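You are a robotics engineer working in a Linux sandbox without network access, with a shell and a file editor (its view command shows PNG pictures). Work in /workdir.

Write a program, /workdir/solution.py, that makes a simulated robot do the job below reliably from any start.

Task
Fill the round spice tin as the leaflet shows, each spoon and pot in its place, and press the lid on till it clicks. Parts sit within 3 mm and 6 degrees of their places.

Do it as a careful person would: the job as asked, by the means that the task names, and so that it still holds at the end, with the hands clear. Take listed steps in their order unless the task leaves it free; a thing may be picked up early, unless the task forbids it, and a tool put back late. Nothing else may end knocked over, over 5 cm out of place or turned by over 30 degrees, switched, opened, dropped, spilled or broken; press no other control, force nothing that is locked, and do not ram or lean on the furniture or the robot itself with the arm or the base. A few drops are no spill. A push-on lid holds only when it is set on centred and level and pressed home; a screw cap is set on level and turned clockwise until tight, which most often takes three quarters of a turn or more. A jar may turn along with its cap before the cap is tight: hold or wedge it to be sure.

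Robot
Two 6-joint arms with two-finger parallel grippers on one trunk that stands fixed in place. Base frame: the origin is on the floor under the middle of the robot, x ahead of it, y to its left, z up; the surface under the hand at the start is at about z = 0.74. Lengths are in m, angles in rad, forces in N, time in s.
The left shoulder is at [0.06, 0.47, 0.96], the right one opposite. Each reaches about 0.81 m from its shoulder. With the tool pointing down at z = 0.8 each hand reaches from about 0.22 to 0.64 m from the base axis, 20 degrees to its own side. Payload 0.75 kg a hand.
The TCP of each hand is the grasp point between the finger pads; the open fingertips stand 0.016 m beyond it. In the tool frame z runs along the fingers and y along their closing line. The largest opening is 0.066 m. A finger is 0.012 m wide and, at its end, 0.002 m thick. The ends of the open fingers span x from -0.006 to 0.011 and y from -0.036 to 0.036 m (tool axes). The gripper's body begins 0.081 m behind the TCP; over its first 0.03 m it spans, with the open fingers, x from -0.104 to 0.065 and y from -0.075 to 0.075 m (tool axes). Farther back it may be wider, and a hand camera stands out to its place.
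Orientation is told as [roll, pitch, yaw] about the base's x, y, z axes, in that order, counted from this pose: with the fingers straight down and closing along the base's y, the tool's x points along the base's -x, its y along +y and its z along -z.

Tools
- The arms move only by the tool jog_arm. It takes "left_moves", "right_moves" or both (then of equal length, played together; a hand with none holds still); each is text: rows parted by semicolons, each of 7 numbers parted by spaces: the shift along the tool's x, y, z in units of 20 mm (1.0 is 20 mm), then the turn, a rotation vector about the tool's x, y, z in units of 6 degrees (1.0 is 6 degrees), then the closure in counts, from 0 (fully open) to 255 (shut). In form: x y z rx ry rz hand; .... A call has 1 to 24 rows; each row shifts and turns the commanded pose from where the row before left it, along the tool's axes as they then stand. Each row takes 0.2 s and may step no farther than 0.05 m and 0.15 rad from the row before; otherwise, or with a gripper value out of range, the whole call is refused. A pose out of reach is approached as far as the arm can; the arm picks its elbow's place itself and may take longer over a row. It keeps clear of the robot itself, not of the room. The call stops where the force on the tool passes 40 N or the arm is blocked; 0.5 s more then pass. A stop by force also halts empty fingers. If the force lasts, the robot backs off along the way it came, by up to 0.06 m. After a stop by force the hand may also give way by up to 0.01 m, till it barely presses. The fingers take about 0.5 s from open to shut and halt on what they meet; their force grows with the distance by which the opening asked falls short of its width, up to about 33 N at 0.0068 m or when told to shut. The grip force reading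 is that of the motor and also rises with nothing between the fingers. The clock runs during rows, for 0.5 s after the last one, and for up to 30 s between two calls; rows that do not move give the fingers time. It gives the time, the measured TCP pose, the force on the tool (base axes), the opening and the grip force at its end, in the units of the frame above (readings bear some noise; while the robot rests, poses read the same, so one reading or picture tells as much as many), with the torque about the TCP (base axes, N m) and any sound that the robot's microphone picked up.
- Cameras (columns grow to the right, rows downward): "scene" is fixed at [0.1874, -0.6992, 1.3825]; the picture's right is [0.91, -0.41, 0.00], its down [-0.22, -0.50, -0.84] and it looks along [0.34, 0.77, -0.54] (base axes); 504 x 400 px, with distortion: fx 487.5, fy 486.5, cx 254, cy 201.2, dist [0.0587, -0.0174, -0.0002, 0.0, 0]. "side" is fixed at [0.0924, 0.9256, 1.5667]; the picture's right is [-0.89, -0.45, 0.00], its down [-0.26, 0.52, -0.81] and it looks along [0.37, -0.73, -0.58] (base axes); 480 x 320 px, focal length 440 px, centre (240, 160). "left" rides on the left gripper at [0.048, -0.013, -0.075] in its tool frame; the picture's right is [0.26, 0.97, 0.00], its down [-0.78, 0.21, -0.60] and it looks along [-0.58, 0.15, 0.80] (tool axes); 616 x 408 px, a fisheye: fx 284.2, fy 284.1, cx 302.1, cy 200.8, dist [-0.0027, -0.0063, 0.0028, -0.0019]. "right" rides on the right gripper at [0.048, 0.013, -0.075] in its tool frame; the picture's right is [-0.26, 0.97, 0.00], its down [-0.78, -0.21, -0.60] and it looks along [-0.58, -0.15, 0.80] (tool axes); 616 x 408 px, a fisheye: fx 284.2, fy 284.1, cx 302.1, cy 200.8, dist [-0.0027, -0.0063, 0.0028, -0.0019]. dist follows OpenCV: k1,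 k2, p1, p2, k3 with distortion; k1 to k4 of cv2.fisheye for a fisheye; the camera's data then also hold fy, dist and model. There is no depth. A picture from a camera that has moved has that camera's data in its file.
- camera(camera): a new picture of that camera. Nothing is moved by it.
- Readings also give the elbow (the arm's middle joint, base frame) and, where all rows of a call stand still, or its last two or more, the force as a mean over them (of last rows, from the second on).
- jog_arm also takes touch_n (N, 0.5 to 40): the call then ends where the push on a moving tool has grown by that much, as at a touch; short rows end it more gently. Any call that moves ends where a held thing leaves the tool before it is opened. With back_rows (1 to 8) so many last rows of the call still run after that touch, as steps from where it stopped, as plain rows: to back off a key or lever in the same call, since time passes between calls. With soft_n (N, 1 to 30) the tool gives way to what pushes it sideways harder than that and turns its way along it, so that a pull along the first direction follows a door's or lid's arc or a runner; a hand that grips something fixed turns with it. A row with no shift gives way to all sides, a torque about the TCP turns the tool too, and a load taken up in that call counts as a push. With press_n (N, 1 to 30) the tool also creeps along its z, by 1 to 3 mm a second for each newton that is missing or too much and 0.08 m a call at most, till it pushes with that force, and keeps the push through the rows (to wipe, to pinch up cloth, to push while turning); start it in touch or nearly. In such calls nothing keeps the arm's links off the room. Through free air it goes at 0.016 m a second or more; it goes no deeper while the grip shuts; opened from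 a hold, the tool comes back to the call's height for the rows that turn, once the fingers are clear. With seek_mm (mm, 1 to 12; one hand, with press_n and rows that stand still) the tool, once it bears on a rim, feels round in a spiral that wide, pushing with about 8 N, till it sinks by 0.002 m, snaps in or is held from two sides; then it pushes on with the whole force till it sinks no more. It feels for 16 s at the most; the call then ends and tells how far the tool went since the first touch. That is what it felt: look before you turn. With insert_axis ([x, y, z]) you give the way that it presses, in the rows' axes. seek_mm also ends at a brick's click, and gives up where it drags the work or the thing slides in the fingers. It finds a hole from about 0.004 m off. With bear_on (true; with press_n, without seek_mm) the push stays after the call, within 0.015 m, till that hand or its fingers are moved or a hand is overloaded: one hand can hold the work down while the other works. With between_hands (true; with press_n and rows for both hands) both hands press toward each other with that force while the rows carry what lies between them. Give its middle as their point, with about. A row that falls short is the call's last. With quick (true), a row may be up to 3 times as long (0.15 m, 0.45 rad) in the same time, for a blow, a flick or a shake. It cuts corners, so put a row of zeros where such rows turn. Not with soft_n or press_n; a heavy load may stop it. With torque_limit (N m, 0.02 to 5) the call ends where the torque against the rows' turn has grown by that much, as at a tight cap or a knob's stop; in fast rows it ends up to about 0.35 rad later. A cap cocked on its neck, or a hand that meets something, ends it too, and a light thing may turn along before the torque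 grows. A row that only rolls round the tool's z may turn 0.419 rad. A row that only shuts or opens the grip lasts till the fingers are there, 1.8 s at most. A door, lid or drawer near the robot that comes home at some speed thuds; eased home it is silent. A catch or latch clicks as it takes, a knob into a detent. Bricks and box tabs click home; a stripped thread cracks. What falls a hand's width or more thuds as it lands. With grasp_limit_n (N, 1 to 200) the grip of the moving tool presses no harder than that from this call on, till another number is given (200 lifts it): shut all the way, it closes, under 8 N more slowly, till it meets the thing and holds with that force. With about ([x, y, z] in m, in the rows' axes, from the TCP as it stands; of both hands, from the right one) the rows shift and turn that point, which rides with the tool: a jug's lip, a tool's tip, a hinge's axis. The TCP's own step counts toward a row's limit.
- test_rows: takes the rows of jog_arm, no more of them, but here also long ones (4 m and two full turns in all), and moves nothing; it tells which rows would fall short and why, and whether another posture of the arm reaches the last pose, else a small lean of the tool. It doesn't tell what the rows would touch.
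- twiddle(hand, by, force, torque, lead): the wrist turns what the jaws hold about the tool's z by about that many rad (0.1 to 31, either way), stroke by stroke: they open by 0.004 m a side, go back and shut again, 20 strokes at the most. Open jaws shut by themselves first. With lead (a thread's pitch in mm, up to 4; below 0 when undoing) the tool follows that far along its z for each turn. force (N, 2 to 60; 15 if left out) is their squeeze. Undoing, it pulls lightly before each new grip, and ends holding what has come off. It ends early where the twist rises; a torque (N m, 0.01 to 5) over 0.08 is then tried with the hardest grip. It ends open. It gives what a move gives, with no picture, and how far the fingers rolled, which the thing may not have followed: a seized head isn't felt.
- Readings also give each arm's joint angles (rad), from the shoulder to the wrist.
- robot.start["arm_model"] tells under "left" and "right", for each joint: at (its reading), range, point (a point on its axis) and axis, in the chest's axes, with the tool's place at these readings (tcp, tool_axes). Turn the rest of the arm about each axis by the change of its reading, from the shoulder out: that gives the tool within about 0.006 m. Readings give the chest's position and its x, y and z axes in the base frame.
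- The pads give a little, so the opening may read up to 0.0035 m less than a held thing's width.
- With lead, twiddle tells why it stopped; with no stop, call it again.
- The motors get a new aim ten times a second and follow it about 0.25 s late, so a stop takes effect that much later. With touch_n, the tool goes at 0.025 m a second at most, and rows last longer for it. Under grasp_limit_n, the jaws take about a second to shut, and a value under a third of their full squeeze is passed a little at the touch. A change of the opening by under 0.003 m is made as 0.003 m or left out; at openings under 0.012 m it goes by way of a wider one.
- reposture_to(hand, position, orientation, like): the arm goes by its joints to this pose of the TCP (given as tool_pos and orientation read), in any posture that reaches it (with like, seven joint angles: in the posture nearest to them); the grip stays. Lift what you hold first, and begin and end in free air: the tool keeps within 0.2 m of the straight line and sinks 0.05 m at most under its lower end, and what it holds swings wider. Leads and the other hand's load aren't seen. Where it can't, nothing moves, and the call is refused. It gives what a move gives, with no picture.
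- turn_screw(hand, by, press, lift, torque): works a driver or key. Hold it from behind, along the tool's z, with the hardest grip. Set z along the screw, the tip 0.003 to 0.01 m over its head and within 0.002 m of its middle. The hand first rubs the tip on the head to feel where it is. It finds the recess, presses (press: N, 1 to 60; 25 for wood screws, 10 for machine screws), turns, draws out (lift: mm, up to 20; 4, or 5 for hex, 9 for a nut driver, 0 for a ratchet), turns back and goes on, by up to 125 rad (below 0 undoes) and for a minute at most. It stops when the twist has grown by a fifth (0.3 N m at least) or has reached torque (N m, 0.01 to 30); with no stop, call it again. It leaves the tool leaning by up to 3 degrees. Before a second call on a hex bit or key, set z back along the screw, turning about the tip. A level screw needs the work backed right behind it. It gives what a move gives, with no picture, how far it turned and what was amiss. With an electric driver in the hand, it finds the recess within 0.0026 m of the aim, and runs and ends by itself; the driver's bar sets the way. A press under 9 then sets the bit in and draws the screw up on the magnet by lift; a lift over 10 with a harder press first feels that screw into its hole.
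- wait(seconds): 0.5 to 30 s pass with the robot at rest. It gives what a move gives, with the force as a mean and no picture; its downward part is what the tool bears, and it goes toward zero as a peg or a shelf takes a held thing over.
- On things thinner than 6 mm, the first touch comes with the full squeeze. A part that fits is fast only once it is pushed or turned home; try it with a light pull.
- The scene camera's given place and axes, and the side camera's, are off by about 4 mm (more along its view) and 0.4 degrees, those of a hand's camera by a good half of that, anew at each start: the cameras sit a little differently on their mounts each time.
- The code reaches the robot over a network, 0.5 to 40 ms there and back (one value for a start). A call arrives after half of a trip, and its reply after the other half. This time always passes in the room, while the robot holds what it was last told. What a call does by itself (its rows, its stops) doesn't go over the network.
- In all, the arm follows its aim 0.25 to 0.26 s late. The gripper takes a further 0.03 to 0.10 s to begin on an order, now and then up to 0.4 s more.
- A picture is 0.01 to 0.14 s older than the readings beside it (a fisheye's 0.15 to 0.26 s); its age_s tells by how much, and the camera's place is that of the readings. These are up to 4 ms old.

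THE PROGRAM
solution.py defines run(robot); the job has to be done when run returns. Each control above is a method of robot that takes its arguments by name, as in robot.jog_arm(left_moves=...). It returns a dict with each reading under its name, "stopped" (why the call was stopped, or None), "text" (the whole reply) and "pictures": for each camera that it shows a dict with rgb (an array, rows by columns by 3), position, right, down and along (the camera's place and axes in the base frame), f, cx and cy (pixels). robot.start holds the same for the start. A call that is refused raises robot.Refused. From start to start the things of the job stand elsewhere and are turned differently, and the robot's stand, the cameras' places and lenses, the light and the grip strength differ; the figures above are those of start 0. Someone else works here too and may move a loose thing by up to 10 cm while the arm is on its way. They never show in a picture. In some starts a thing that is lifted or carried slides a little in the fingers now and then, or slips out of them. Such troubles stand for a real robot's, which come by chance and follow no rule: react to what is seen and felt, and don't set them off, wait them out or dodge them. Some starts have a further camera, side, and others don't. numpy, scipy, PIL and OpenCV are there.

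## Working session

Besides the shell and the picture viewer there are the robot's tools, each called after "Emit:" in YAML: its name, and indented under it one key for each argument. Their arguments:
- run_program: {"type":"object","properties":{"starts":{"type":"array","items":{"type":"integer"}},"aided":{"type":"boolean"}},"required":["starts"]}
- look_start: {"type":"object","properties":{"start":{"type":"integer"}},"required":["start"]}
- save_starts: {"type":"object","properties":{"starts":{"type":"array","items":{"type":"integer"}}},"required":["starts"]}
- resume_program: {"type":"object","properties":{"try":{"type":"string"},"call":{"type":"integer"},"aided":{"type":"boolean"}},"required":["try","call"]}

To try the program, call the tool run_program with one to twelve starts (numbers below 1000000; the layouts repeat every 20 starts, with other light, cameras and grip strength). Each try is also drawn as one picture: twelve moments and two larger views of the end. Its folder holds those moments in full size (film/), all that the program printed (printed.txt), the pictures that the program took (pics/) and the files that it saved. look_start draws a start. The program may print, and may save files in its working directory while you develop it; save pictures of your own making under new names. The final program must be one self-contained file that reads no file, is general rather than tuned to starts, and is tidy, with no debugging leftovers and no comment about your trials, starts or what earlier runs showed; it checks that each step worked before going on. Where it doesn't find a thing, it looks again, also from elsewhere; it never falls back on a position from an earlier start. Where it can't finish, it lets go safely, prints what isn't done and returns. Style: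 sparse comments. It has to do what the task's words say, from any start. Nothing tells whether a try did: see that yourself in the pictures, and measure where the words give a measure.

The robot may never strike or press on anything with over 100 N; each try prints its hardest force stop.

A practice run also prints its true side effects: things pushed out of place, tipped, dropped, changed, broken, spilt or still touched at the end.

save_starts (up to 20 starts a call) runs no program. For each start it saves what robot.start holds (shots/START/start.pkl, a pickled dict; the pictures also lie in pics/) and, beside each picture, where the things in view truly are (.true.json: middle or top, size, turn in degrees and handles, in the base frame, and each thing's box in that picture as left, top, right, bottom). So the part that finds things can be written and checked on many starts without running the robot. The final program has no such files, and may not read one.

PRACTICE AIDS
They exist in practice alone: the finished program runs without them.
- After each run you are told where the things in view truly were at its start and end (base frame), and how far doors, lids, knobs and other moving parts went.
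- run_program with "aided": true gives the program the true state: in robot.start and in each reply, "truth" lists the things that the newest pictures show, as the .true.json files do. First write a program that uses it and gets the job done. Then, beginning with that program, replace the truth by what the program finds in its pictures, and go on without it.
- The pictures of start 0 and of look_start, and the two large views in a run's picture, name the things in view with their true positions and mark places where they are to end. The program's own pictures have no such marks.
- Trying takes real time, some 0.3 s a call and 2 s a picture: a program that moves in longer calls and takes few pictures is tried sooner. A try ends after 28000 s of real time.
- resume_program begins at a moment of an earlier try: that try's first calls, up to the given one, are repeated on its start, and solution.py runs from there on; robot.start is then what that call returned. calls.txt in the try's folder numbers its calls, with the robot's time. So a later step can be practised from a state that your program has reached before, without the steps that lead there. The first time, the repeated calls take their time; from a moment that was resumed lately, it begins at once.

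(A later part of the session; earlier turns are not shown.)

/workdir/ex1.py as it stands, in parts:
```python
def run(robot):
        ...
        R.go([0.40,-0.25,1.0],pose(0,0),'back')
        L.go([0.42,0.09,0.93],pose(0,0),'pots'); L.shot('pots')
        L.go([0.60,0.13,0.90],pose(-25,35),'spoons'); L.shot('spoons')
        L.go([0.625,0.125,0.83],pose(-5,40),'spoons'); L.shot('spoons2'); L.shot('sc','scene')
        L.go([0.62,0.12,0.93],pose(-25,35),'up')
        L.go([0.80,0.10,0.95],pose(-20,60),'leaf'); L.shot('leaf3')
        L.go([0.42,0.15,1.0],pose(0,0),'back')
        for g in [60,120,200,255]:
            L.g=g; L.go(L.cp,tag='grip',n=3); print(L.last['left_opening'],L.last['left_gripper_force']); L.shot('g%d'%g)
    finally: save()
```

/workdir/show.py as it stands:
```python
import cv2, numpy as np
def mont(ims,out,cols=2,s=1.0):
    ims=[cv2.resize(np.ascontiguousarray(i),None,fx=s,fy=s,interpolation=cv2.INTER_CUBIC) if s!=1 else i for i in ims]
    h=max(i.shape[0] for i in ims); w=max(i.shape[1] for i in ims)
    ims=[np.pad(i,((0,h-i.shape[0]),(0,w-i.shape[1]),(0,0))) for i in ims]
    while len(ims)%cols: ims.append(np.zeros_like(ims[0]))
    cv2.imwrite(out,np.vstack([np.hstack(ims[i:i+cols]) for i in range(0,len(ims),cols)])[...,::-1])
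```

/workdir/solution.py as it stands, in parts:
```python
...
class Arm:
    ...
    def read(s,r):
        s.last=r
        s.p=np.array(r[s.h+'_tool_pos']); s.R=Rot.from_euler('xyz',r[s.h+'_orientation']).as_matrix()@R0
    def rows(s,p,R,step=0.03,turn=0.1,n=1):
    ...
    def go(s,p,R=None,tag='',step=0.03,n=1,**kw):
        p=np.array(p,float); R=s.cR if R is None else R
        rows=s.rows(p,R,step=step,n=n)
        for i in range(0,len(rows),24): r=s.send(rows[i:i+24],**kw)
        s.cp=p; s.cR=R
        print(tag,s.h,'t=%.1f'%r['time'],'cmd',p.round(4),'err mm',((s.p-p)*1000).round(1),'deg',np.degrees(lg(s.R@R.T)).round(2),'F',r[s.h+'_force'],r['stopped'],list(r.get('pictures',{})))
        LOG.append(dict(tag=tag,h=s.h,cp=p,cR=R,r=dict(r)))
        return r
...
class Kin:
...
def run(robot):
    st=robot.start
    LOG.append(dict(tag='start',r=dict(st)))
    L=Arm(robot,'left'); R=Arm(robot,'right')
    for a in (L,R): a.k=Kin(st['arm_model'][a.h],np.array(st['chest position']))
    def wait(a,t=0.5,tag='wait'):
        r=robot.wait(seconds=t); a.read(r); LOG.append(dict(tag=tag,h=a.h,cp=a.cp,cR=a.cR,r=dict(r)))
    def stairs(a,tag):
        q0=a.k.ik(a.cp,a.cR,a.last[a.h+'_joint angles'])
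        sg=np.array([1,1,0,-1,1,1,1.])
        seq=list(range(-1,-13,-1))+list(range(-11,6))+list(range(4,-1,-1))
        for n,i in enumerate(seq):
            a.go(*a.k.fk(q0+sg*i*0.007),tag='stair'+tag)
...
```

```bash
cd /workdir; df -h . | tail -1; mkdir -p src; cat > src/a_geom.py <<'E'
import cv2
import numpy as np
from scipy.optimize import least_squares, linear_sum_assignment

TABLE = 0.74
UP = np.array([0.0, 0.0, 1.0])
DOWNWARD = np.diag([-1.0, 1.0, -1.0])
rad, deg, norm = np.radians, np.degrees, np.linalg.norm


class Trouble(Exception):
    """A step did not work out."""


# ---------------------------------------------------------------- geometry

def rot(v):
    return cv2.Rodrigues(np.array(v, float))[0]


def rotvec(R):
    return cv2.Rodrigues(np.ascontiguousarray(R))[0].ravel()


def unit(v):
    return v / (norm(v, axis=-1, keepdims=True) + 1e-12)


def wrap(a):
    return (a + np.pi) % (2 * np.pi) - np.pi


def heading(a):
    a = np.asarray(a, float)
    return np.stack([np.cos(a), np.sin(a), np.zeros_like(a)], -1)


def frame(p=(0, 0, 0), R=None):
    T = np.eye(4)
    T[:3, 3] = p
    if R is not None:
        T[:3, :3] = R
    return T


def upright(p, yaw=0.0):
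    return frame(p, rot(yaw * UP))


def inv(T):
    return frame(-T[:3, :3].T @ T[:3, 3], T[:3, :3].T)


def apply(T, points):
    return np.asarray(points, float) @ T[:3, :3].T + T[:3, 3]


def shifted(T, d):
    return frame(T[:3, 3] + d, T[:3, :3])


def nudged(T, x):
    """T shifted by x[:3] and turned about its own origin by x[3:], both in world axes."""
    return frame(T[:3, 3] + x[:3], rot(x[3:]) @ T[:3, :3])


def gap(A, B):
    """The nudge that takes A to B."""
    return np.r_[B[:3, 3] - A[:3, 3], rotvec(B[:3, :3] @ A[:3, :3].T)]


def yaw_of(T):
    return np.arctan2(T[1, 0], T[0, 0])


def lean_of(T):
    return np.arccos(np.clip(T[2, 2], -1, 1))


def hand_pose(p, azimuth, tilt=0.0):
    """Fingers closing level, pointing down and tilted outward toward the azimuth."""
    return frame(p, rot(azimuth * UP) @ rot([0, -tilt, 0]) @ DOWNWARD)
E
cat > src/b_arm.py <<'E'


# ---------------------------------------------------------------- one arm

MAX_OPENING = 0.066
# Lead of the command over each joint while it runs backward and forward (friction), rad.
FRICTION = np.array([[-3.5, -35, -6, -3.5, -9, -4], [3.5, 9, 13, 3.5, 2, 4]]) * 1e-3
# Spread of the reading errors: base shift and turn, joint offsets, sag, tool shift and turn.
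ERROR_SPREAD = np.r_[[0.008] * 3, [0.012] * 3, [0.04] * 6, [0.01] * 3, [0.002] * 3, [0.005] * 3]


class Arm:
    """Poses are true ones (readings corrected by the error model) unless named 'read'."""

    def __init__(self, robot, name):
        self.robot, self.name = robot, name
        start = robot.start
        model = start["arm_model"][name]
        points = np.array(model["point"])
        upper = points[3] - points[1]
        self.shoulder = points[1] + start["chest position"]
        self.upper, self.fore = norm(upper), norm(points[5] - points[3])
        self.wrist = norm(model["tcp"] - points[5])
        self.bend = np.arctan2(norm(upper[:2]), upper[2]) - model["at"][1]
        self.sign = np.sign(model["axis"][0][2])
        self.limits = np.delete(model["range"], 2, 0).T
        self.errors = np.zeros(len(ERROR_SPREAD))
        self.lead = FRICTION.copy()
        self.closure = 0
        self.take(start)
        self.command = self.read
        self.given_mount = inv(self.read) @ camera_pose(start["pictures"][name])
        self.mount = self.given_mount

    def take(self, reply):
        self.reply = reply
        roll, pitch, yaw = reply[self.name + "_orientation"]
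        R = rot([0, 0, yaw]) @ rot([0, pitch, 0]) @ rot([roll, 0, 0]) @ DOWNWARD
        self.read = frame(reply[self.name + "_tool_pos"], R)
        self.q = self.joints_of(self.read)
        self.opening = reply[self.name + "_opening"]

    def links(self, q):
        """Elbow, wrist centre and tool pose of the ideal arm."""
        s = self.sign
        out = heading(s * q[0])
        a, b = q[1] + self.bend, q[1] + q[2]
        elbow = self.shoulder + self.upper * (np.sin(a) * out + np.cos(a) * UP)
        wrist = elbow + self.fore * (np.sin(b) * out + np.cos(b) * UP)
        R = rot([0, 0, s * q[0]]) @ rot([0, b, 0]) @ rot([0, 0, s * q[3]]) @ rot([0, q[4], 0]) @ rot([0, 0, s * q[5]])
        return elbow, wrist, frame(wrist + self.wrist * R[:, 2], R)

    def joints_of(self, T):
        """Elbow-up joints of the ideal arm; past full stretch the elbow angle runs on below its range."""
        s = self.sign
        d = T[:3, 3] - self.wrist * T[:3, 2] - self.shoulder
        azimuth, reach = np.arctan2(d[1], d[0]), norm(d)
        c = (reach ** 2 - self.upper ** 2 - self.fore ** 2) / (2 * self.upper * self.fore)
        flex = np.arccos(np.clip(c, -1, 1))
        q1 = np.arctan2(norm(d[:2]), d[2]) - self.bend
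        q1 -= np.arctan2(self.fore * np.sin(flex), self.upper + self.fore * np.cos(flex))
        M = (rot([0, 0, azimuth]) @ rot([0, q1 + flex + self.bend, 0])).T @ T[:3, :3]
        return np.array([s * azimuth, q1, flex + self.bend - 10 * max(c - 1, 0), s * np.arctan2(M[1, 2], M[0, 2]),
                         np.arccos(np.clip(M[2, 2], -1, 1)), s * np.arctan2(M[2, 1], -M[2, 0])])

    def joint_errors(self, q, e):
        a, b = np.sin(q[1] + self.bend), np.sin(q[1] + q[2])
        c = np.sin(q[1] + q[2] + q[4])
        return e[6:12] + np.array([0, e[12] * (a + b - 1.5), e[13] * (b - 1), 0, e[14] * c, 0])

    @staticmethod
    def end_errors(e):
        return nudged(np.eye(4), e[:6]), nudged(np.eye(4), e[15:])

    def pose_at(self, q, errors=None):
        e = self.errors if errors is None else errors
        base, tool = self.end_errors(e)
        pivot = frame(self.shoulder)
        return pivot @ base @ inv(pivot) @ self.links(q + self.joint_errors(q, e))[2] @ tool

    def joints_for(self, T):
        base, tool = self.end_errors(self.errors)
        pivot = frame(self.shoulder)
        q = self.joints_of(pivot @ inv(base) @ inv(pivot) @ T @ inv(tool))
        return q - self.joint_errors(q - self.joint_errors(q, self.errors), self.errors)

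    @property
    def pose(self):
        return self.pose_at(self.q)

    def slack(self, T):
        """How far (rad) the tightest joint stays from its end, from full stretch and from a straight wrist."""
        q = self.joints_for(T)
        room = np.minimum(q - self.limits[0], self.limits[1] - q)
        return min(room[1] - 0.012, (q[2] - self.bend - 0.1) / 3, (q[4] - 0.12) / 2, room[[0, 2, 3, 4, 5]].min() - 0.1)

    def send(self, aims, **options):
        """Plays the joint aims, a row each."""
        rows = []
        for q in aims:
            q = np.clip(q, self.limits[0] + 0.003, self.limits[1] - 0.003)
            q[2] = max(q[2], self.bend + 0.05)
            step = gap(self.command, self.links(q)[2])
            parts = int(max(norm(step[:3]) / 0.048, norm(step[3:]) / 0.145)) + 1
            for _ in range(parts):
                back = self.command[:3, :3].T
                values = np.r_[back @ step[:3] / 0.02, back @ step[3:] / rad(6)] / parts
                rows.append(" ".join("%.5f" % v for v in values) + " %d" % self.closure)
                self.command = nudged(self.command, step / parts)
        for i in range(0, len(rows), 24):
            self.take(self.robot.jog_arm(**{self.name + "_moves": ";".join(rows[i:i + 24])}, **options))
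            if self.reply["stopped"] or "out of reach" in self.reply["text"]:
                self.command = self.read
                raise Trouble("the %s arm was stopped: %s" % (self.name, self.reply["stopped"] or "out of reach"))

    def run_joints(self, path, learn=True):
        """Follows the path, leading each joint by its friction, then unloads the joints so they don't creep."""
        path = np.vstack([self.q, path])
        rest = self.lead.mean(0)
        way = np.zeros(6)
        aims = []
        for before, after in zip(path, path[1:]):
            new = np.where(np.abs(after - before) > 3e-4, np.sign(after - before), way)
            lead = np.where(new > 0, self.lead[1], np.where(new < 0, self.lead[0], rest))
            if not aims and len(path) > 2:
                aims.append(before + lead)
            aims.append(after + lead)
            way = new
        self.send(aims + [aims[-1]] * 2 + [path[-1] + rest])
        if learn:
            short = np.clip(path[-1] - self.q, -0.04, 0.04)
            self.lead[1] += short * np.where(way > 0, 0.8, 0.5 * (way < 0))
            self.lead[0] += short * np.where(way < 0, 0.8, 0.5 * (way > 0))
            middle = self.lead.mean(0)
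            width = np.clip((self.lead[1] - self.lead[0]) / (FRICTION[1] - FRICTION[0]), 0.6, 1.5)
            self.lead = middle + width * (FRICTION - FRICTION.mean(0))

    def move(self, *poses, speed=0.15, learn=True):
        """Straight lines through the poses."""
        path, here = [], self.pose
        for T in poses:
            step = gap(here, T)
            turn = np.abs(self.joints_for(T) - self.joints_for(here)).max()
            n = int(max(norm(step[:3]) / (0.2 * speed), norm(step[3:]) / (0.8 * speed), turn / 0.12)) + 1
            ease = np.linspace(0, 1, n + 1 + (n > 2))[1:]
            ease = 0.5 * ease + 0.5 * np.sin(ease * np.pi / 2)
            path += [self.joints_for(nudged(here, step * s)) for s in ease]
            here = T
        self.run_joints(np.array(path), learn)

    def settle(self, T, point=(0, 0, 0), within=0.0005, height=0.001, turn=rad(0.6), tries=5):
        """Brings a point that rides with the tool to where it lies at pose T, sparing the stiff shoulder."""
        at = frame(point)
        scale = np.array([within, within, height, turn, turn, turn])
        for _ in range(tries):
            here = self.pose @ at
            miss = gap(here, T @ at) / scale
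            if max(norm(miss[:2]), abs(miss[2]), norm(miss[3:])) < 1:
                return True
            J = np.array([gap(here, self.pose_at(self.q + d) @ at) for d in np.eye(6) * 1e-4]).T * 1e4 / scale[:, None]
            for free in ([0, 2, 3, 4, 5], list(range(6))):
                A = J[:, free]
                step = np.zeros(6)
                step[free] = np.linalg.solve(A.T @ A + np.eye(len(free)) / 0.03 ** 2, A.T @ miss)
                if norm(J @ step - miss) < 0.7:
                    break
            self.run_joints([self.q + step])
        return False

    def grip(self, opening, rows=2, **options):
        self.closure = int(round(255 * np.clip(1 - opening / MAX_OPENING, 0, 1)))
        self.send([self.q + self.lead.mean(0)] * rows, **options)
        return self.opening

    def anchor(self, T):
        """A move through free air that also tells where the commanded pose stands."""
        R = T[:3, :3] @ DOWNWARD
        angles = [np.arctan2(R[2, 1], R[2, 2]), -np.arcsin(R[2, 0]), np.arctan2(R[1, 0], R[0, 0])]
        like = np.insert(self.joints_of(T), 2, 0)
        self.take(self.robot.reposture_to(hand=self.name, position=T[:3, 3].tolist(),
                                          orientation=[float(a) for a in angles], like=like.tolist()))
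        self.command = T

    def look(self):
        picture = self.robot.camera(camera=self.name)["pictures"][self.name]
        q = self.joints_of(camera_pose(picture) @ inv(self.given_mount))
        return View(picture, self.pose_at(q), self.mount, self.opening, q)


def camera_pose(picture):
    u, _, v = np.linalg.svd(np.array([picture["right"], picture["down"], picture["along"]], float).T)
    return frame(picture["position"], u @ v)
E
cat > src/dev_head.py <<'E'
import pickle as _pickle, time as _time
LOG=[]
def note(tag,**kw): LOG.append(dict(tag=tag,**kw))
class Spy:
    def __init__(s,r): s.r=r; s.start=r.start; s.Refused=r.Refused; s.n=0; s.t=0; note('start',r=dict(r.start))
    def __getattr__(s,k):
        f=getattr(s.r,k)
        def g(**kw):
            r=f(**kw); s.n+=1; s.t=r.get('time',s.t); note('call',name=k,kw=kw,r=dict(r),n=s.n); return r
        return g
def dump(): _pickle.dump(LOG,open('log.pkl','wb'))
E
cat > src/c_view.py <<'E'


# ---------------------------------------------------------------- pictures

class View:
    """A fisheye picture of a hand camera with the true pose that it was taken from."""

    def __init__(self, picture, tool, mount, opening, q):
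        self.rgb = picture["rgb"]
        self.focal = np.array([picture["f"], picture["fy"]])
        self.centre = np.array([picture["cx"], picture["cy"]])
        self.dist = np.r_[np.array(picture["dist"])[::-1], 1.0]
        self.tool, self.mount, self.opening, self.q = tool, mount, opening, q

    @property
    def pose(self):
        return self.tool @ self.mount

    @property
    def eye(self):
        return self.pose[:3, 3]

    def project(self, points):
        c = apply(inv(self.pose), points)
        r = np.hypot(c[..., 0], c[..., 1]) + 1e-12
        angle = np.minimum(np.arctan2(r, c[..., 2]), 1.4)
        return self.centre + self.focal * c[..., :2] * (angle * np.polyval(self.dist, angle ** 2) / r)[..., None]

    def rays(self, pixels):
        xy = (np.asarray(pixels, float) - self.centre) / self.focal
        r = angle = norm(xy, axis=-1, keepdims=True)
        for _ in range(4):
            angle = r / np.polyval(self.dist, angle ** 2)
        return np.concatenate([unit(xy) * np.sin(angle), np.cos(angle)], -1) @ self.pose[:3, :3].T

    def on_plane(self, pixels, z):
        d = self.rays(pixels)
        return self.eye + d * ((z - self.eye[2]) / d[..., 2:])
E
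cat > ex3.py <<'E'
def run(robot):
    robot=Spy(robot); L=Arm(robot,'left'); R=Arm(robot,'right'); rng=np.random.default_rng(1)
    def rep(a,tag,T): note('res',kind=tag,h=a.name,e=gap(T,a.pose),lead=a.lead.copy(),n=robot.n)
    try:
        for a,s in ((L,1),(R,-1)):
            a.anchor(hand_pose([0.36,0.25*s,1.02],0)); note('anch',h=a.name,e=a.joints_of(a.command)-a.q)
        for a,s in ((L,1),(R,-1)):
            a.move(hand_pose([0.62,0.15*s,1.08],-s*0.3,rad(65)))
            for o in (0.066,0.05,0.033,0.016,0.0,0.066):
                a.grip(o,4); note('fing',h=a.name,v=a.look())
            for T0 in ([hand_pose([0.36,-0.15,0.88],rad(-64),rad(48)),hand_pose([0.66,0.07,0.87],rad(-33),rad(45))] if s>0 else [hand_pose([0.42,-0.12,0.87],rad(45),0),hand_pose([0.40,0.10,0.88],rad(60),rad(33))]):
                a.move(shifted(T0,0.04*UP),T0); rep(a,'move',T0)
                for i in range(4):
                    T=shifted(T0,rng.normal(size=3)*0.002); n=robot.n
                    a.settle(T); rep(a,'settle%d'%(robot.n-n),T)
                    T2=shifted(T,-0.02*UP); a.move(T2,speed=0.04); rep(a,'down',T2)
                    a.take(robot.wait(seconds=1.0)); rep(a,'waited',T2)
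                    a.move(shifted(T0,0.02*UP),T0,speed=0.08); rep(a,'updown',T0)
                a.move(shifted(T0,0.05*UP))
            a.move(hand_pose([0.36,0.25*s,1.02],0))
    finally: dump()
E
cat src/dev_head.py src/a_geom.py src/b_arm.py src/c_view.py ex3.py > solution.py
cat > lab.py <<'E'
import pickle, glob, sys, os, numpy as np, cv2
from show import *
np.set_printoptions(precision=2,suppress=True,linewidth=170)
for f in sorted(glob.glob('/workdir/src/[a-z]_*.py')): exec(compile(open(f).read(),f,'exec'))
class U(pickle.Unpickler):
    def find_class(s,m,n):
        if not m.startswith(('numpy','builtins','collections','copyreg')) and n in globals(): return globals()[n]
        return super().find_class(m,n)
def load(d): return U(open(glob.glob(f'/workdir/runs/{d}/log.pkl')[0],'rb')).load()
def gam(im,g=0.7): return (255*(im/255.)**g).astype(np.uint8)
E
python3 - <<'E'
from lab import *
class Rb: pass
r=Rb(); r.start=pickle.load(open('shots/3/start.pkl','rb'))
for h in ['left','right']:
    a=Arm(r,h); print(a.q*1000, np.delete(r.start[h+'_joint angles'],2)*1000, gap(a.pose,a.read)*1000,a.bend,a.wrist)
    a.errors=ERROR_SPREAD*np.random.randn(21); print((a.joints_for(a.pose)-a.q)*1000)
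E
sed -i 's/def note(tag,\*\*kw): LOG.append(dict(tag=tag,\*\*kw))/def note(tag,**kw): LOG.append(dict(tag=tag,**{k:(dict(v.__dict__,_view=1) if type(v).__name__=="View" else v) for k,v in kw.items()}))/' src/dev_head.py
cat >> lab.py <<'E'
def load(d):
    L=pickle.load(open(glob.glob(f'/workdir/runs/{d}/log.pkl')[0],'rb'))
    for e in L:
        for k,v in e.items():
            if isinstance(v,dict) and '_view' in v:
                o=View.__new__(View); o.__dict__.update(v); e[k]=o
    return L
E
cat src/dev_head.py src/a_geom.py src/b_arm.py src/c_view.py ex3.py > solution.py
```

```text
/dev/vda        252G  1.8G   80G   3% /
[ 886.67  195.83 1467.43   -0.29 1489.73  884.66] [ 887.  195. 1466.    0. 1491.  885.] [-0.  0.  0.  0.  0.  0.] 0.19589667505874697 0.19971326946399928
[ 0. -0. -0.  0. -0.  0.]
[ 757.58  327.15 1387.53   -1.13 1440.32  754.69] [ 757.  328. 1386.   -2. 1442.  752.] [ 0.  0. -0.  0.  0.  0.] 0.19593500927796165 0.19971725013127936
[ 0. -0. -0.  0. -0.  0.]
```

```bash
cd /workdir && ls && cat src/a_geom.py src/b_arm.py src/c_view.py src/dev_head.py ex3.py lab.py
```

```text
an2.py
cal.pkl
cal.py
cal2.pkl
cal2.py
cal3.py
ex1.py
ex2.py
ex3.py
ex_base.py
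fit1.pkl
fit1.py
geo.py
kin.py
lab.py
pics
reach.py
runs
shots
show.py
solution.py
src
start0
truth.py
v
import cv2
import numpy as np
from scipy.optimize import least_squares, linear_sum_assignment

TABLE = 0.74
UP = np.array([0.0, 0.0, 1.0])
DOWNWARD = np.diag([-1.0, 1.0, -1.0])
rad, deg, norm = np.radians, np.degrees, np.linalg.norm


class Trouble(Exception):
    """A step did not work out."""


# ---------------------------------------------------------------- geometry

def rot(v):
    return cv2.Rodrigues(np.array(v, float))[0]


def rotvec(R):
    return cv2.Rodrigues(np.ascontiguousarray(R))[0].ravel()


def unit(v):
    return v / (norm(v, axis=-1, keepdims=True) + 1e-12)


def wrap(a):
    return (a + np.pi) % (2 * np.pi) - np.pi


def heading(a):
    a = np.asarray(a, float)
    return np.stack([np.cos(a), np.sin(a), np.zeros_like(a)], -1)


def frame(p=(0, 0, 0), R=None):
    T = np.eye(4)
    T[:3, 3] = p
    if R is not None:
        T[:3, :3] = R
    return T


def upright(p, yaw=0.0):
    return frame(p, rot(yaw * UP))


def inv(T):
    return frame(-T[:3, :3].T @ T[:3, 3], T[:3, :3].T)


def apply(T, points):
    return np.asarray(points, float) @ T[:3, :3].T + T[:3, 3]


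def shifted(T, d):
    return frame(T[:3, 3] + d, T[:3, :3])


def nudged(T, x):
    """T shifted by x[:3] and turned about its own origin by x[3:], both in world axes."""
    return frame(T[:3, 3] + x[:3], rot(x[3:]) @ T[:3, :3])


def gap(A, B):
    """The nudge that takes A to B."""
    return np.r_[B[:3, 3] - A[:3, 3], rotvec(B[:3, :3] @ A[:3, :3].T)]


def yaw_of(T):
    return np.arctan2(T[1, 0], T[0, 0])


def lean_of(T):
    return np.arccos(np.clip(T[2, 2], -1, 1))


def hand_pose(p, azimuth, tilt=0.0):
    """Fingers closing level, pointing down and tilted outward toward the azimuth."""
    return frame(p, rot(azimuth * UP) @ rot([0, -tilt, 0]) @ DOWNWARD)


# ---------------------------------------------------------------- one arm

MAX_OPENING = 0.066
# Lead of the command over each joint while it runs backward and forward (friction), rad.
FRICTION = np.array([[-3.5, -35, -6, -3.5, -9, -4], [3.5, 9, 13, 3.5, 2, 4]]) * 1e-3
# Spread of the reading errors: base shift and turn, joint offsets, sag, tool shift and turn.
ERROR_SPREAD = np.r_[[0.008] * 3, [0.012] * 3, [0.04] * 6, [0.01] * 3, [0.002] * 3, [0.005] * 3]


class Arm:
    """Poses are true ones (readings corrected by the error model) unless named 'read'."""

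    def __init__(self, robot, name):
        self.robot, self.name = robot, name
        start = robot.start
        model = start["arm_model"][name]
        points = np.array(model["point"])
        upper = points[3] - points[1]
        self.shoulder = points[1] + start["chest position"]
        self.upper, self.fore = norm(upper), norm(points[5] - points[3])
        self.wrist = norm(model["tcp"] - points[5])
        self.bend = np.arctan2(norm(upper[:2]), upper[2]) - model["at"][1]
        self.sign = np.sign(model["axis"][0][2])
        self.limits = np.delete(model["range"], 2, 0).T
        self.errors = np.zeros(len(ERROR_SPREAD))
        self.lead = FRICTION.copy()
        self.closure = 0
        self.take(start)
        self.command = self.read
        self.given_mount = inv(self.read) @ camera_pose(start["pictures"][name])
        self.mount = self.given_mount

    def take(self, reply):
        self.reply = reply
        roll, pitch, yaw = reply[self.name + "_orientation"]
        R = rot([0, 0, yaw]) @ rot([0, pitch, 0]) @ rot([roll, 0, 0]) @ DOWNWARD
        self.read = frame(reply[self.name + "_tool_pos"], R)
        self.q = self.joints_of(self.read)
        self.opening = reply[self.name + "_opening"]

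    def links(self, q):
        """Elbow, wrist centre and tool pose of the ideal arm."""
        s = self.sign
        out = heading(s * q[0])
        a, b = q[1] + self.bend, q[1] + q[2]
        elbow = self.shoulder + self.upper * (np.sin(a) * out + np.cos(a) * UP)
        wrist = elbow + self.fore * (np.sin(b) * out + np.cos(b) * UP)
        R = rot([0, 0, s * q[0]]) @ rot([0, b, 0]) @ rot([0, 0, s * q[3]]) @ rot([0, q[4], 0]) @ rot([0, 0, s * q[5]])
        return elbow, wrist, frame(wrist + self.wrist * R[:, 2], R)

    def joints_of(self, T):
        """Elbow-up joints of the ideal arm; past full stretch the elbow angle runs on below its range."""
        s = self.sign
        d = T[:3, 3] - self.wrist * T[:3, 2] - self.shoulder
        azimuth, reach = np.arctan2(d[1], d[0]), norm(d)
        c = (reach ** 2 - self.upper ** 2 - self.fore ** 2) / (2 * self.upper * self.fore)
        flex = np.arccos(np.clip(c, -1, 1))
        q1 = np.arctan2(norm(d[:2]), d[2]) - self.bend
        q1 -= np.arctan2(self.fore * np.sin(flex), self.upper + self.fore * np.cos(flex))
        M = (rot([0, 0, azimuth]) @ rot([0, q1 + flex + self.bend, 0])).T @ T[:3, :3]
        return np.array([s * azimuth, q1, flex + self.bend - 10 * max(c - 1, 0), s * np.arctan2(M[1, 2], M[0, 2]),
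                         np.arccos(np.clip(M[2, 2], -1, 1)), s * np.arctan2(M[2, 1], -M[2, 0])])

    def joint_errors(self, q, e):
        a, b = np.sin(q[1] + self.bend), np.sin(q[1] + q[2])
        c = np.sin(q[1] + q[2] + q[4])
        return e[6:12] + np.array([0, e[12] * (a + b - 1.5), e[13] * (b - 1), 0, e[14] * c, 0])

    @staticmethod
    def end_errors(e):
        return nudged(np.eye(4), e[:6]), nudged(np.eye(4), e[15:])

    def pose_at(self, q, errors=None):
        e = self.errors if errors is None else errors
        base, tool = self.end_errors(e)
        pivot = frame(self.shoulder)
        return pivot @ base @ inv(pivot) @ self.links(q + self.joint_errors(q, e))[2] @ tool

    def joints_for(self, T):
        base, tool = self.end_errors(self.errors)
        pivot = frame(self.shoulder)
        q = self.joints_of(pivot @ inv(base) @ inv(pivot) @ T @ inv(tool))
        return q - self.joint_errors(q - self.joint_errors(q, self.errors), self.errors)

    @property
    def pose(self):
        return self.pose_at(self.q)

    def slack(self, T):
        """How far (rad) the tightest joint stays from its end, from full stretch and from a straight wrist."""
        q = self.joints_for(T)
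        room = np.minimum(q - self.limits[0], self.limits[1] - q)
        return min(room[1] - 0.012, (q[2] - self.bend - 0.1) / 3, (q[4] - 0.12) / 2, room[[0, 2, 3, 4, 5]].min() - 0.1)

    def send(self, aims, **options):
        """Plays the joint aims, a row each."""
        rows = []
        for q in aims:
            q = np.clip(q, self.limits[0] + 0.003, self.limits[1] - 0.003)
            q[2] = max(q[2], self.bend + 0.05)
            step = gap(self.command, self.links(q)[2])
            parts = int(max(norm(step[:3]) / 0.048, norm(step[3:]) / 0.145)) + 1
            for _ in range(parts):
                back = self.command[:3, :3].T
                values = np.r_[back @ step[:3] / 0.02, back @ step[3:] / rad(6)] / parts
                rows.append(" ".join("%.5f" % v for v in values) + " %d" % self.closure)
                self.command = nudged(self.command, step / parts)
        for i in range(0, len(rows), 24):
            self.take(self.robot.jog_arm(**{self.name + "_moves": ";".join(rows[i:i + 24])}, **options))
            if self.reply["stopped"] or "out of reach" in self.reply["text"]:
                self.command = self.read
                raise Trouble("the %s arm was stopped: %s" % (self.name, self.reply["stopped"] or "out of reach"))

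    def run_joints(self, path, learn=True):
        """Follows the path, leading each joint by its friction, then unloads the joints so they don't creep."""
        path = np.vstack([self.q, path])
        rest = self.lead.mean(0)
        way = np.zeros(6)
        aims = []
        for before, after in zip(path, path[1:]):
            new = np.where(np.abs(after - before) > 3e-4, np.sign(after - before), way)
            lead = np.where(new > 0, self.lead[1], np.where(new < 0, self.lead[0], rest))
            if not aims and len(path) > 2:
                aims.append(before + lead)
            aims.append(after + lead)
            way = new
        self.send(aims + [aims[-1]] * 2 + [path[-1] + rest])
        if learn:
            short = np.clip(path[-1] - self.q, -0.04, 0.04)
            self.lead[1] += short * np.where(way > 0, 0.8, 0.5 * (way < 0))
            self.lead[0] += short * np.where(way < 0, 0.8, 0.5 * (way > 0))
            middle = self.lead.mean(0)
            width = np.clip((self.lead[1] - self.lead[0]) / (FRICTION[1] - FRICTION[0]), 0.6, 1.5)
            self.lead = middle + width * (FRICTION - FRICTION.mean(0))

    def move(self, *poses, speed=0.15, learn=True):
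        """Straight lines through the poses."""
        path, here = [], self.pose
        for T in poses:
            step = gap(here, T)
            turn = np.abs(self.joints_for(T) - self.joints_for(here)).max()
            n = int(max(norm(step[:3]) / (0.2 * speed), norm(step[3:]) / (0.8 * speed), turn / 0.12)) + 1
            ease = np.linspace(0, 1, n + 1 + (n > 2))[1:]
            ease = 0.5 * ease + 0.5 * np.sin(ease * np.pi / 2)
            path += [self.joints_for(nudged(here, step * s)) for s in ease]
            here = T
        self.run_joints(np.array(path), learn)

    def settle(self, T, point=(0, 0, 0), within=0.0005, height=0.001, turn=rad(0.6), tries=5):
        """Brings a point that rides with the tool to where it lies at pose T, sparing the stiff shoulder."""
        at = frame(point)
        scale = np.array([within, within, height, turn, turn, turn])
        for _ in range(tries):
            here = self.pose @ at
            miss = gap(here, T @ at) / scale
            if max(norm(miss[:2]), abs(miss[2]), norm(miss[3:])) < 1:
                return True
            J = np.array([gap(here, self.pose_at(self.q + d) @ at) for d in np.eye(6) * 1e-4]).T * 1e4 / scale[:, None]
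            for free in ([0, 2, 3, 4, 5], list(range(6))):
                A = J[:, free]
                step = np.zeros(6)
                step[free] = np.linalg.solve(A.T @ A + np.eye(len(free)) / 0.03 ** 2, A.T @ miss)
                if norm(J @ step - miss) < 0.7:
                    break
            self.run_joints([self.q + step])
        return False

    def grip(self, opening, rows=2, **options):
        self.closure = int(round(255 * np.clip(1 - opening / MAX_OPENING, 0, 1)))
        self.send([self.q + self.lead.mean(0)] * rows, **options)
        return self.opening

    def anchor(self, T):
        """A move through free air that also tells where the commanded pose stands."""
        R = T[:3, :3] @ DOWNWARD
        angles = [np.arctan2(R[2, 1], R[2, 2]), -np.arcsin(R[2, 0]), np.arctan2(R[1, 0], R[0, 0])]
        like = np.insert(self.joints_of(T), 2, 0)
        self.take(self.robot.reposture_to(hand=self.name, position=T[:3, 3].tolist(),
                                          orientation=[float(a) for a in angles], like=like.tolist()))
        self.command = T

    def look(self):
        picture = self.robot.camera(camera=self.name)["pictures"][self.name]
        q = self.joints_of(camera_pose(picture) @ inv(self.given_mount))
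        return View(picture, self.pose_at(q), self.mount, self.opening, q)


def camera_pose(picture):
    u, _, v = np.linalg.svd(np.array([picture["right"], picture["down"], picture["along"]], float).T)
    return frame(picture["position"], u @ v)


# ---------------------------------------------------------------- pictures

class View:
    """A fisheye picture of a hand camera with the true pose that it was taken from."""

    def __init__(self, picture, tool, mount, opening, q):
        self.rgb = picture["rgb"]
        self.focal = np.array([picture["f"], picture["fy"]])
        self.centre = np.array([picture["cx"], picture["cy"]])
        self.dist = np.r_[np.array(picture["dist"])[::-1], 1.0]
        self.tool, self.mount, self.opening, self.q = tool, mount, opening, q

    @property
    def pose(self):
        return self.tool @ self.mount

    @property
    def eye(self):
        return self.pose[:3, 3]

    def project(self, points):
        c = apply(inv(self.pose), points)
        r = np.hypot(c[..., 0], c[..., 1]) + 1e-12
        angle = np.minimum(np.arctan2(r, c[..., 2]), 1.4)
        return self.centre + self.focal * c[..., :2] * (angle * np.polyval(self.dist, angle ** 2) / r)[..., None]

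    def rays(self, pixels):
        xy = (np.asarray(pixels, float) - self.centre) / self.focal
        r = angle = norm(xy, axis=-1, keepdims=True)
        for _ in range(4):
            angle = r / np.polyval(self.dist, angle ** 2)
        return np.concatenate([unit(xy) * np.sin(angle), np.cos(angle)], -1) @ self.pose[:3, :3].T

    def on_plane(self, pixels, z):
        d = self.rays(pixels)
        return self.eye + d * ((z - self.eye[2]) / d[..., 2:])
import pickle as _pickle, time as _time
LOG=[]
def note(tag,**kw): LOG.append(dict(tag=tag,**{k:(dict(v.__dict__,_view=1) if type(v).__name__=="View" else v) for k,v in kw.items()}))
class Spy:
    def __init__(s,r): s.r=r; s.start=r.start; s.Refused=r.Refused; s.n=0; s.t=0; note('start',r=dict(r.start))
    def __getattr__(s,k):
        f=getattr(s.r,k)
        def g(**kw):
            r=f(**kw); s.n+=1; s.t=r.get('time',s.t); note('call',name=k,kw=kw,r=dict(r),n=s.n); return r
        return g
def dump(): _pickle.dump(LOG,open('log.pkl','wb'))
def run(robot):
    robot=Spy(robot); L=Arm(robot,'left'); R=Arm(robot,'right'); rng=np.random.default_rng(1)
    def rep(a,tag,T): note('res',kind=tag,h=a.name,e=gap(T,a.pose),lead=a.lead.copy(),n=robot.n)
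    try:
        for a,s in ((L,1),(R,-1)):
            a.anchor(hand_pose([0.36,0.25*s,1.02],0)); note('anch',h=a.name,e=a.joints_of(a.command)-a.q)
        for a,s in ((L,1),(R,-1)):
            a.move(hand_pose([0.62,0.15*s,1.08],-s*0.3,rad(65)))
            for o in (0.066,0.05,0.033,0.016,0.0,0.066):
                a.grip(o,4); note('fing',h=a.name,v=a.look())
            for T0 in ([hand_pose([0.36,-0.15,0.88],rad(-64),rad(48)),hand_pose([0.66,0.07,0.87],rad(-33),rad(45))] if s>0 else [hand_pose([0.42,-0.12,0.87],rad(45),0),hand_pose([0.40,0.10,0.88],rad(60),rad(33))]):
                a.move(shifted(T0,0.04*UP),T0); rep(a,'move',T0)
                for i in range(4):
                    T=shifted(T0,rng.normal(size=3)*0.002); n=robot.n
                    a.settle(T); rep(a,'settle%d'%(robot.n-n),T)
                    T2=shifted(T,-0.02*UP); a.move(T2,speed=0.04); rep(a,'down',T2)
                    a.take(robot.wait(seconds=1.0)); rep(a,'waited',T2)
                    a.move(shifted(T0,0.02*UP),T0,speed=0.08); rep(a,'updown',T0)
                a.move(shifted(T0,0.05*UP))
            a.move(hand_pose([0.36,0.25*s,1.02],0))
    finally: dump()
import pickle, glob, sys, os, numpy as np, cv2
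from show import *
np.set_printoptions(precision=2,suppress=True,linewidth=170)
for f in sorted(glob.glob('/workdir/src/[a-z]_*.py')): exec(compile(open(f).read(),f,'exec'))
class U(pickle.Unpickler):
    def find_class(s,m,n):
        if not m.startswith(('numpy','builtins','collections','copyreg')) and n in globals(): return globals()[n]
        return super().find_class(m,n)
def load(d): return U(open(glob.glob(f'/workdir/runs/{d}/log.pkl')[0],'rb')).load()
def gam(im,g=0.7): return (255*(im/255.)**g).astype(np.uint8)
def load(d):
    L=pickle.load(open(glob.glob(f'/workdir/runs/{d}/log.pkl')[0],'rb'))
    for e in L:
        for k,v in e.items():
            if isinstance(v,dict) and '_view' in v:
                o=View.__new__(View); o.__dict__.update(v); e[k]=o
    return L
```

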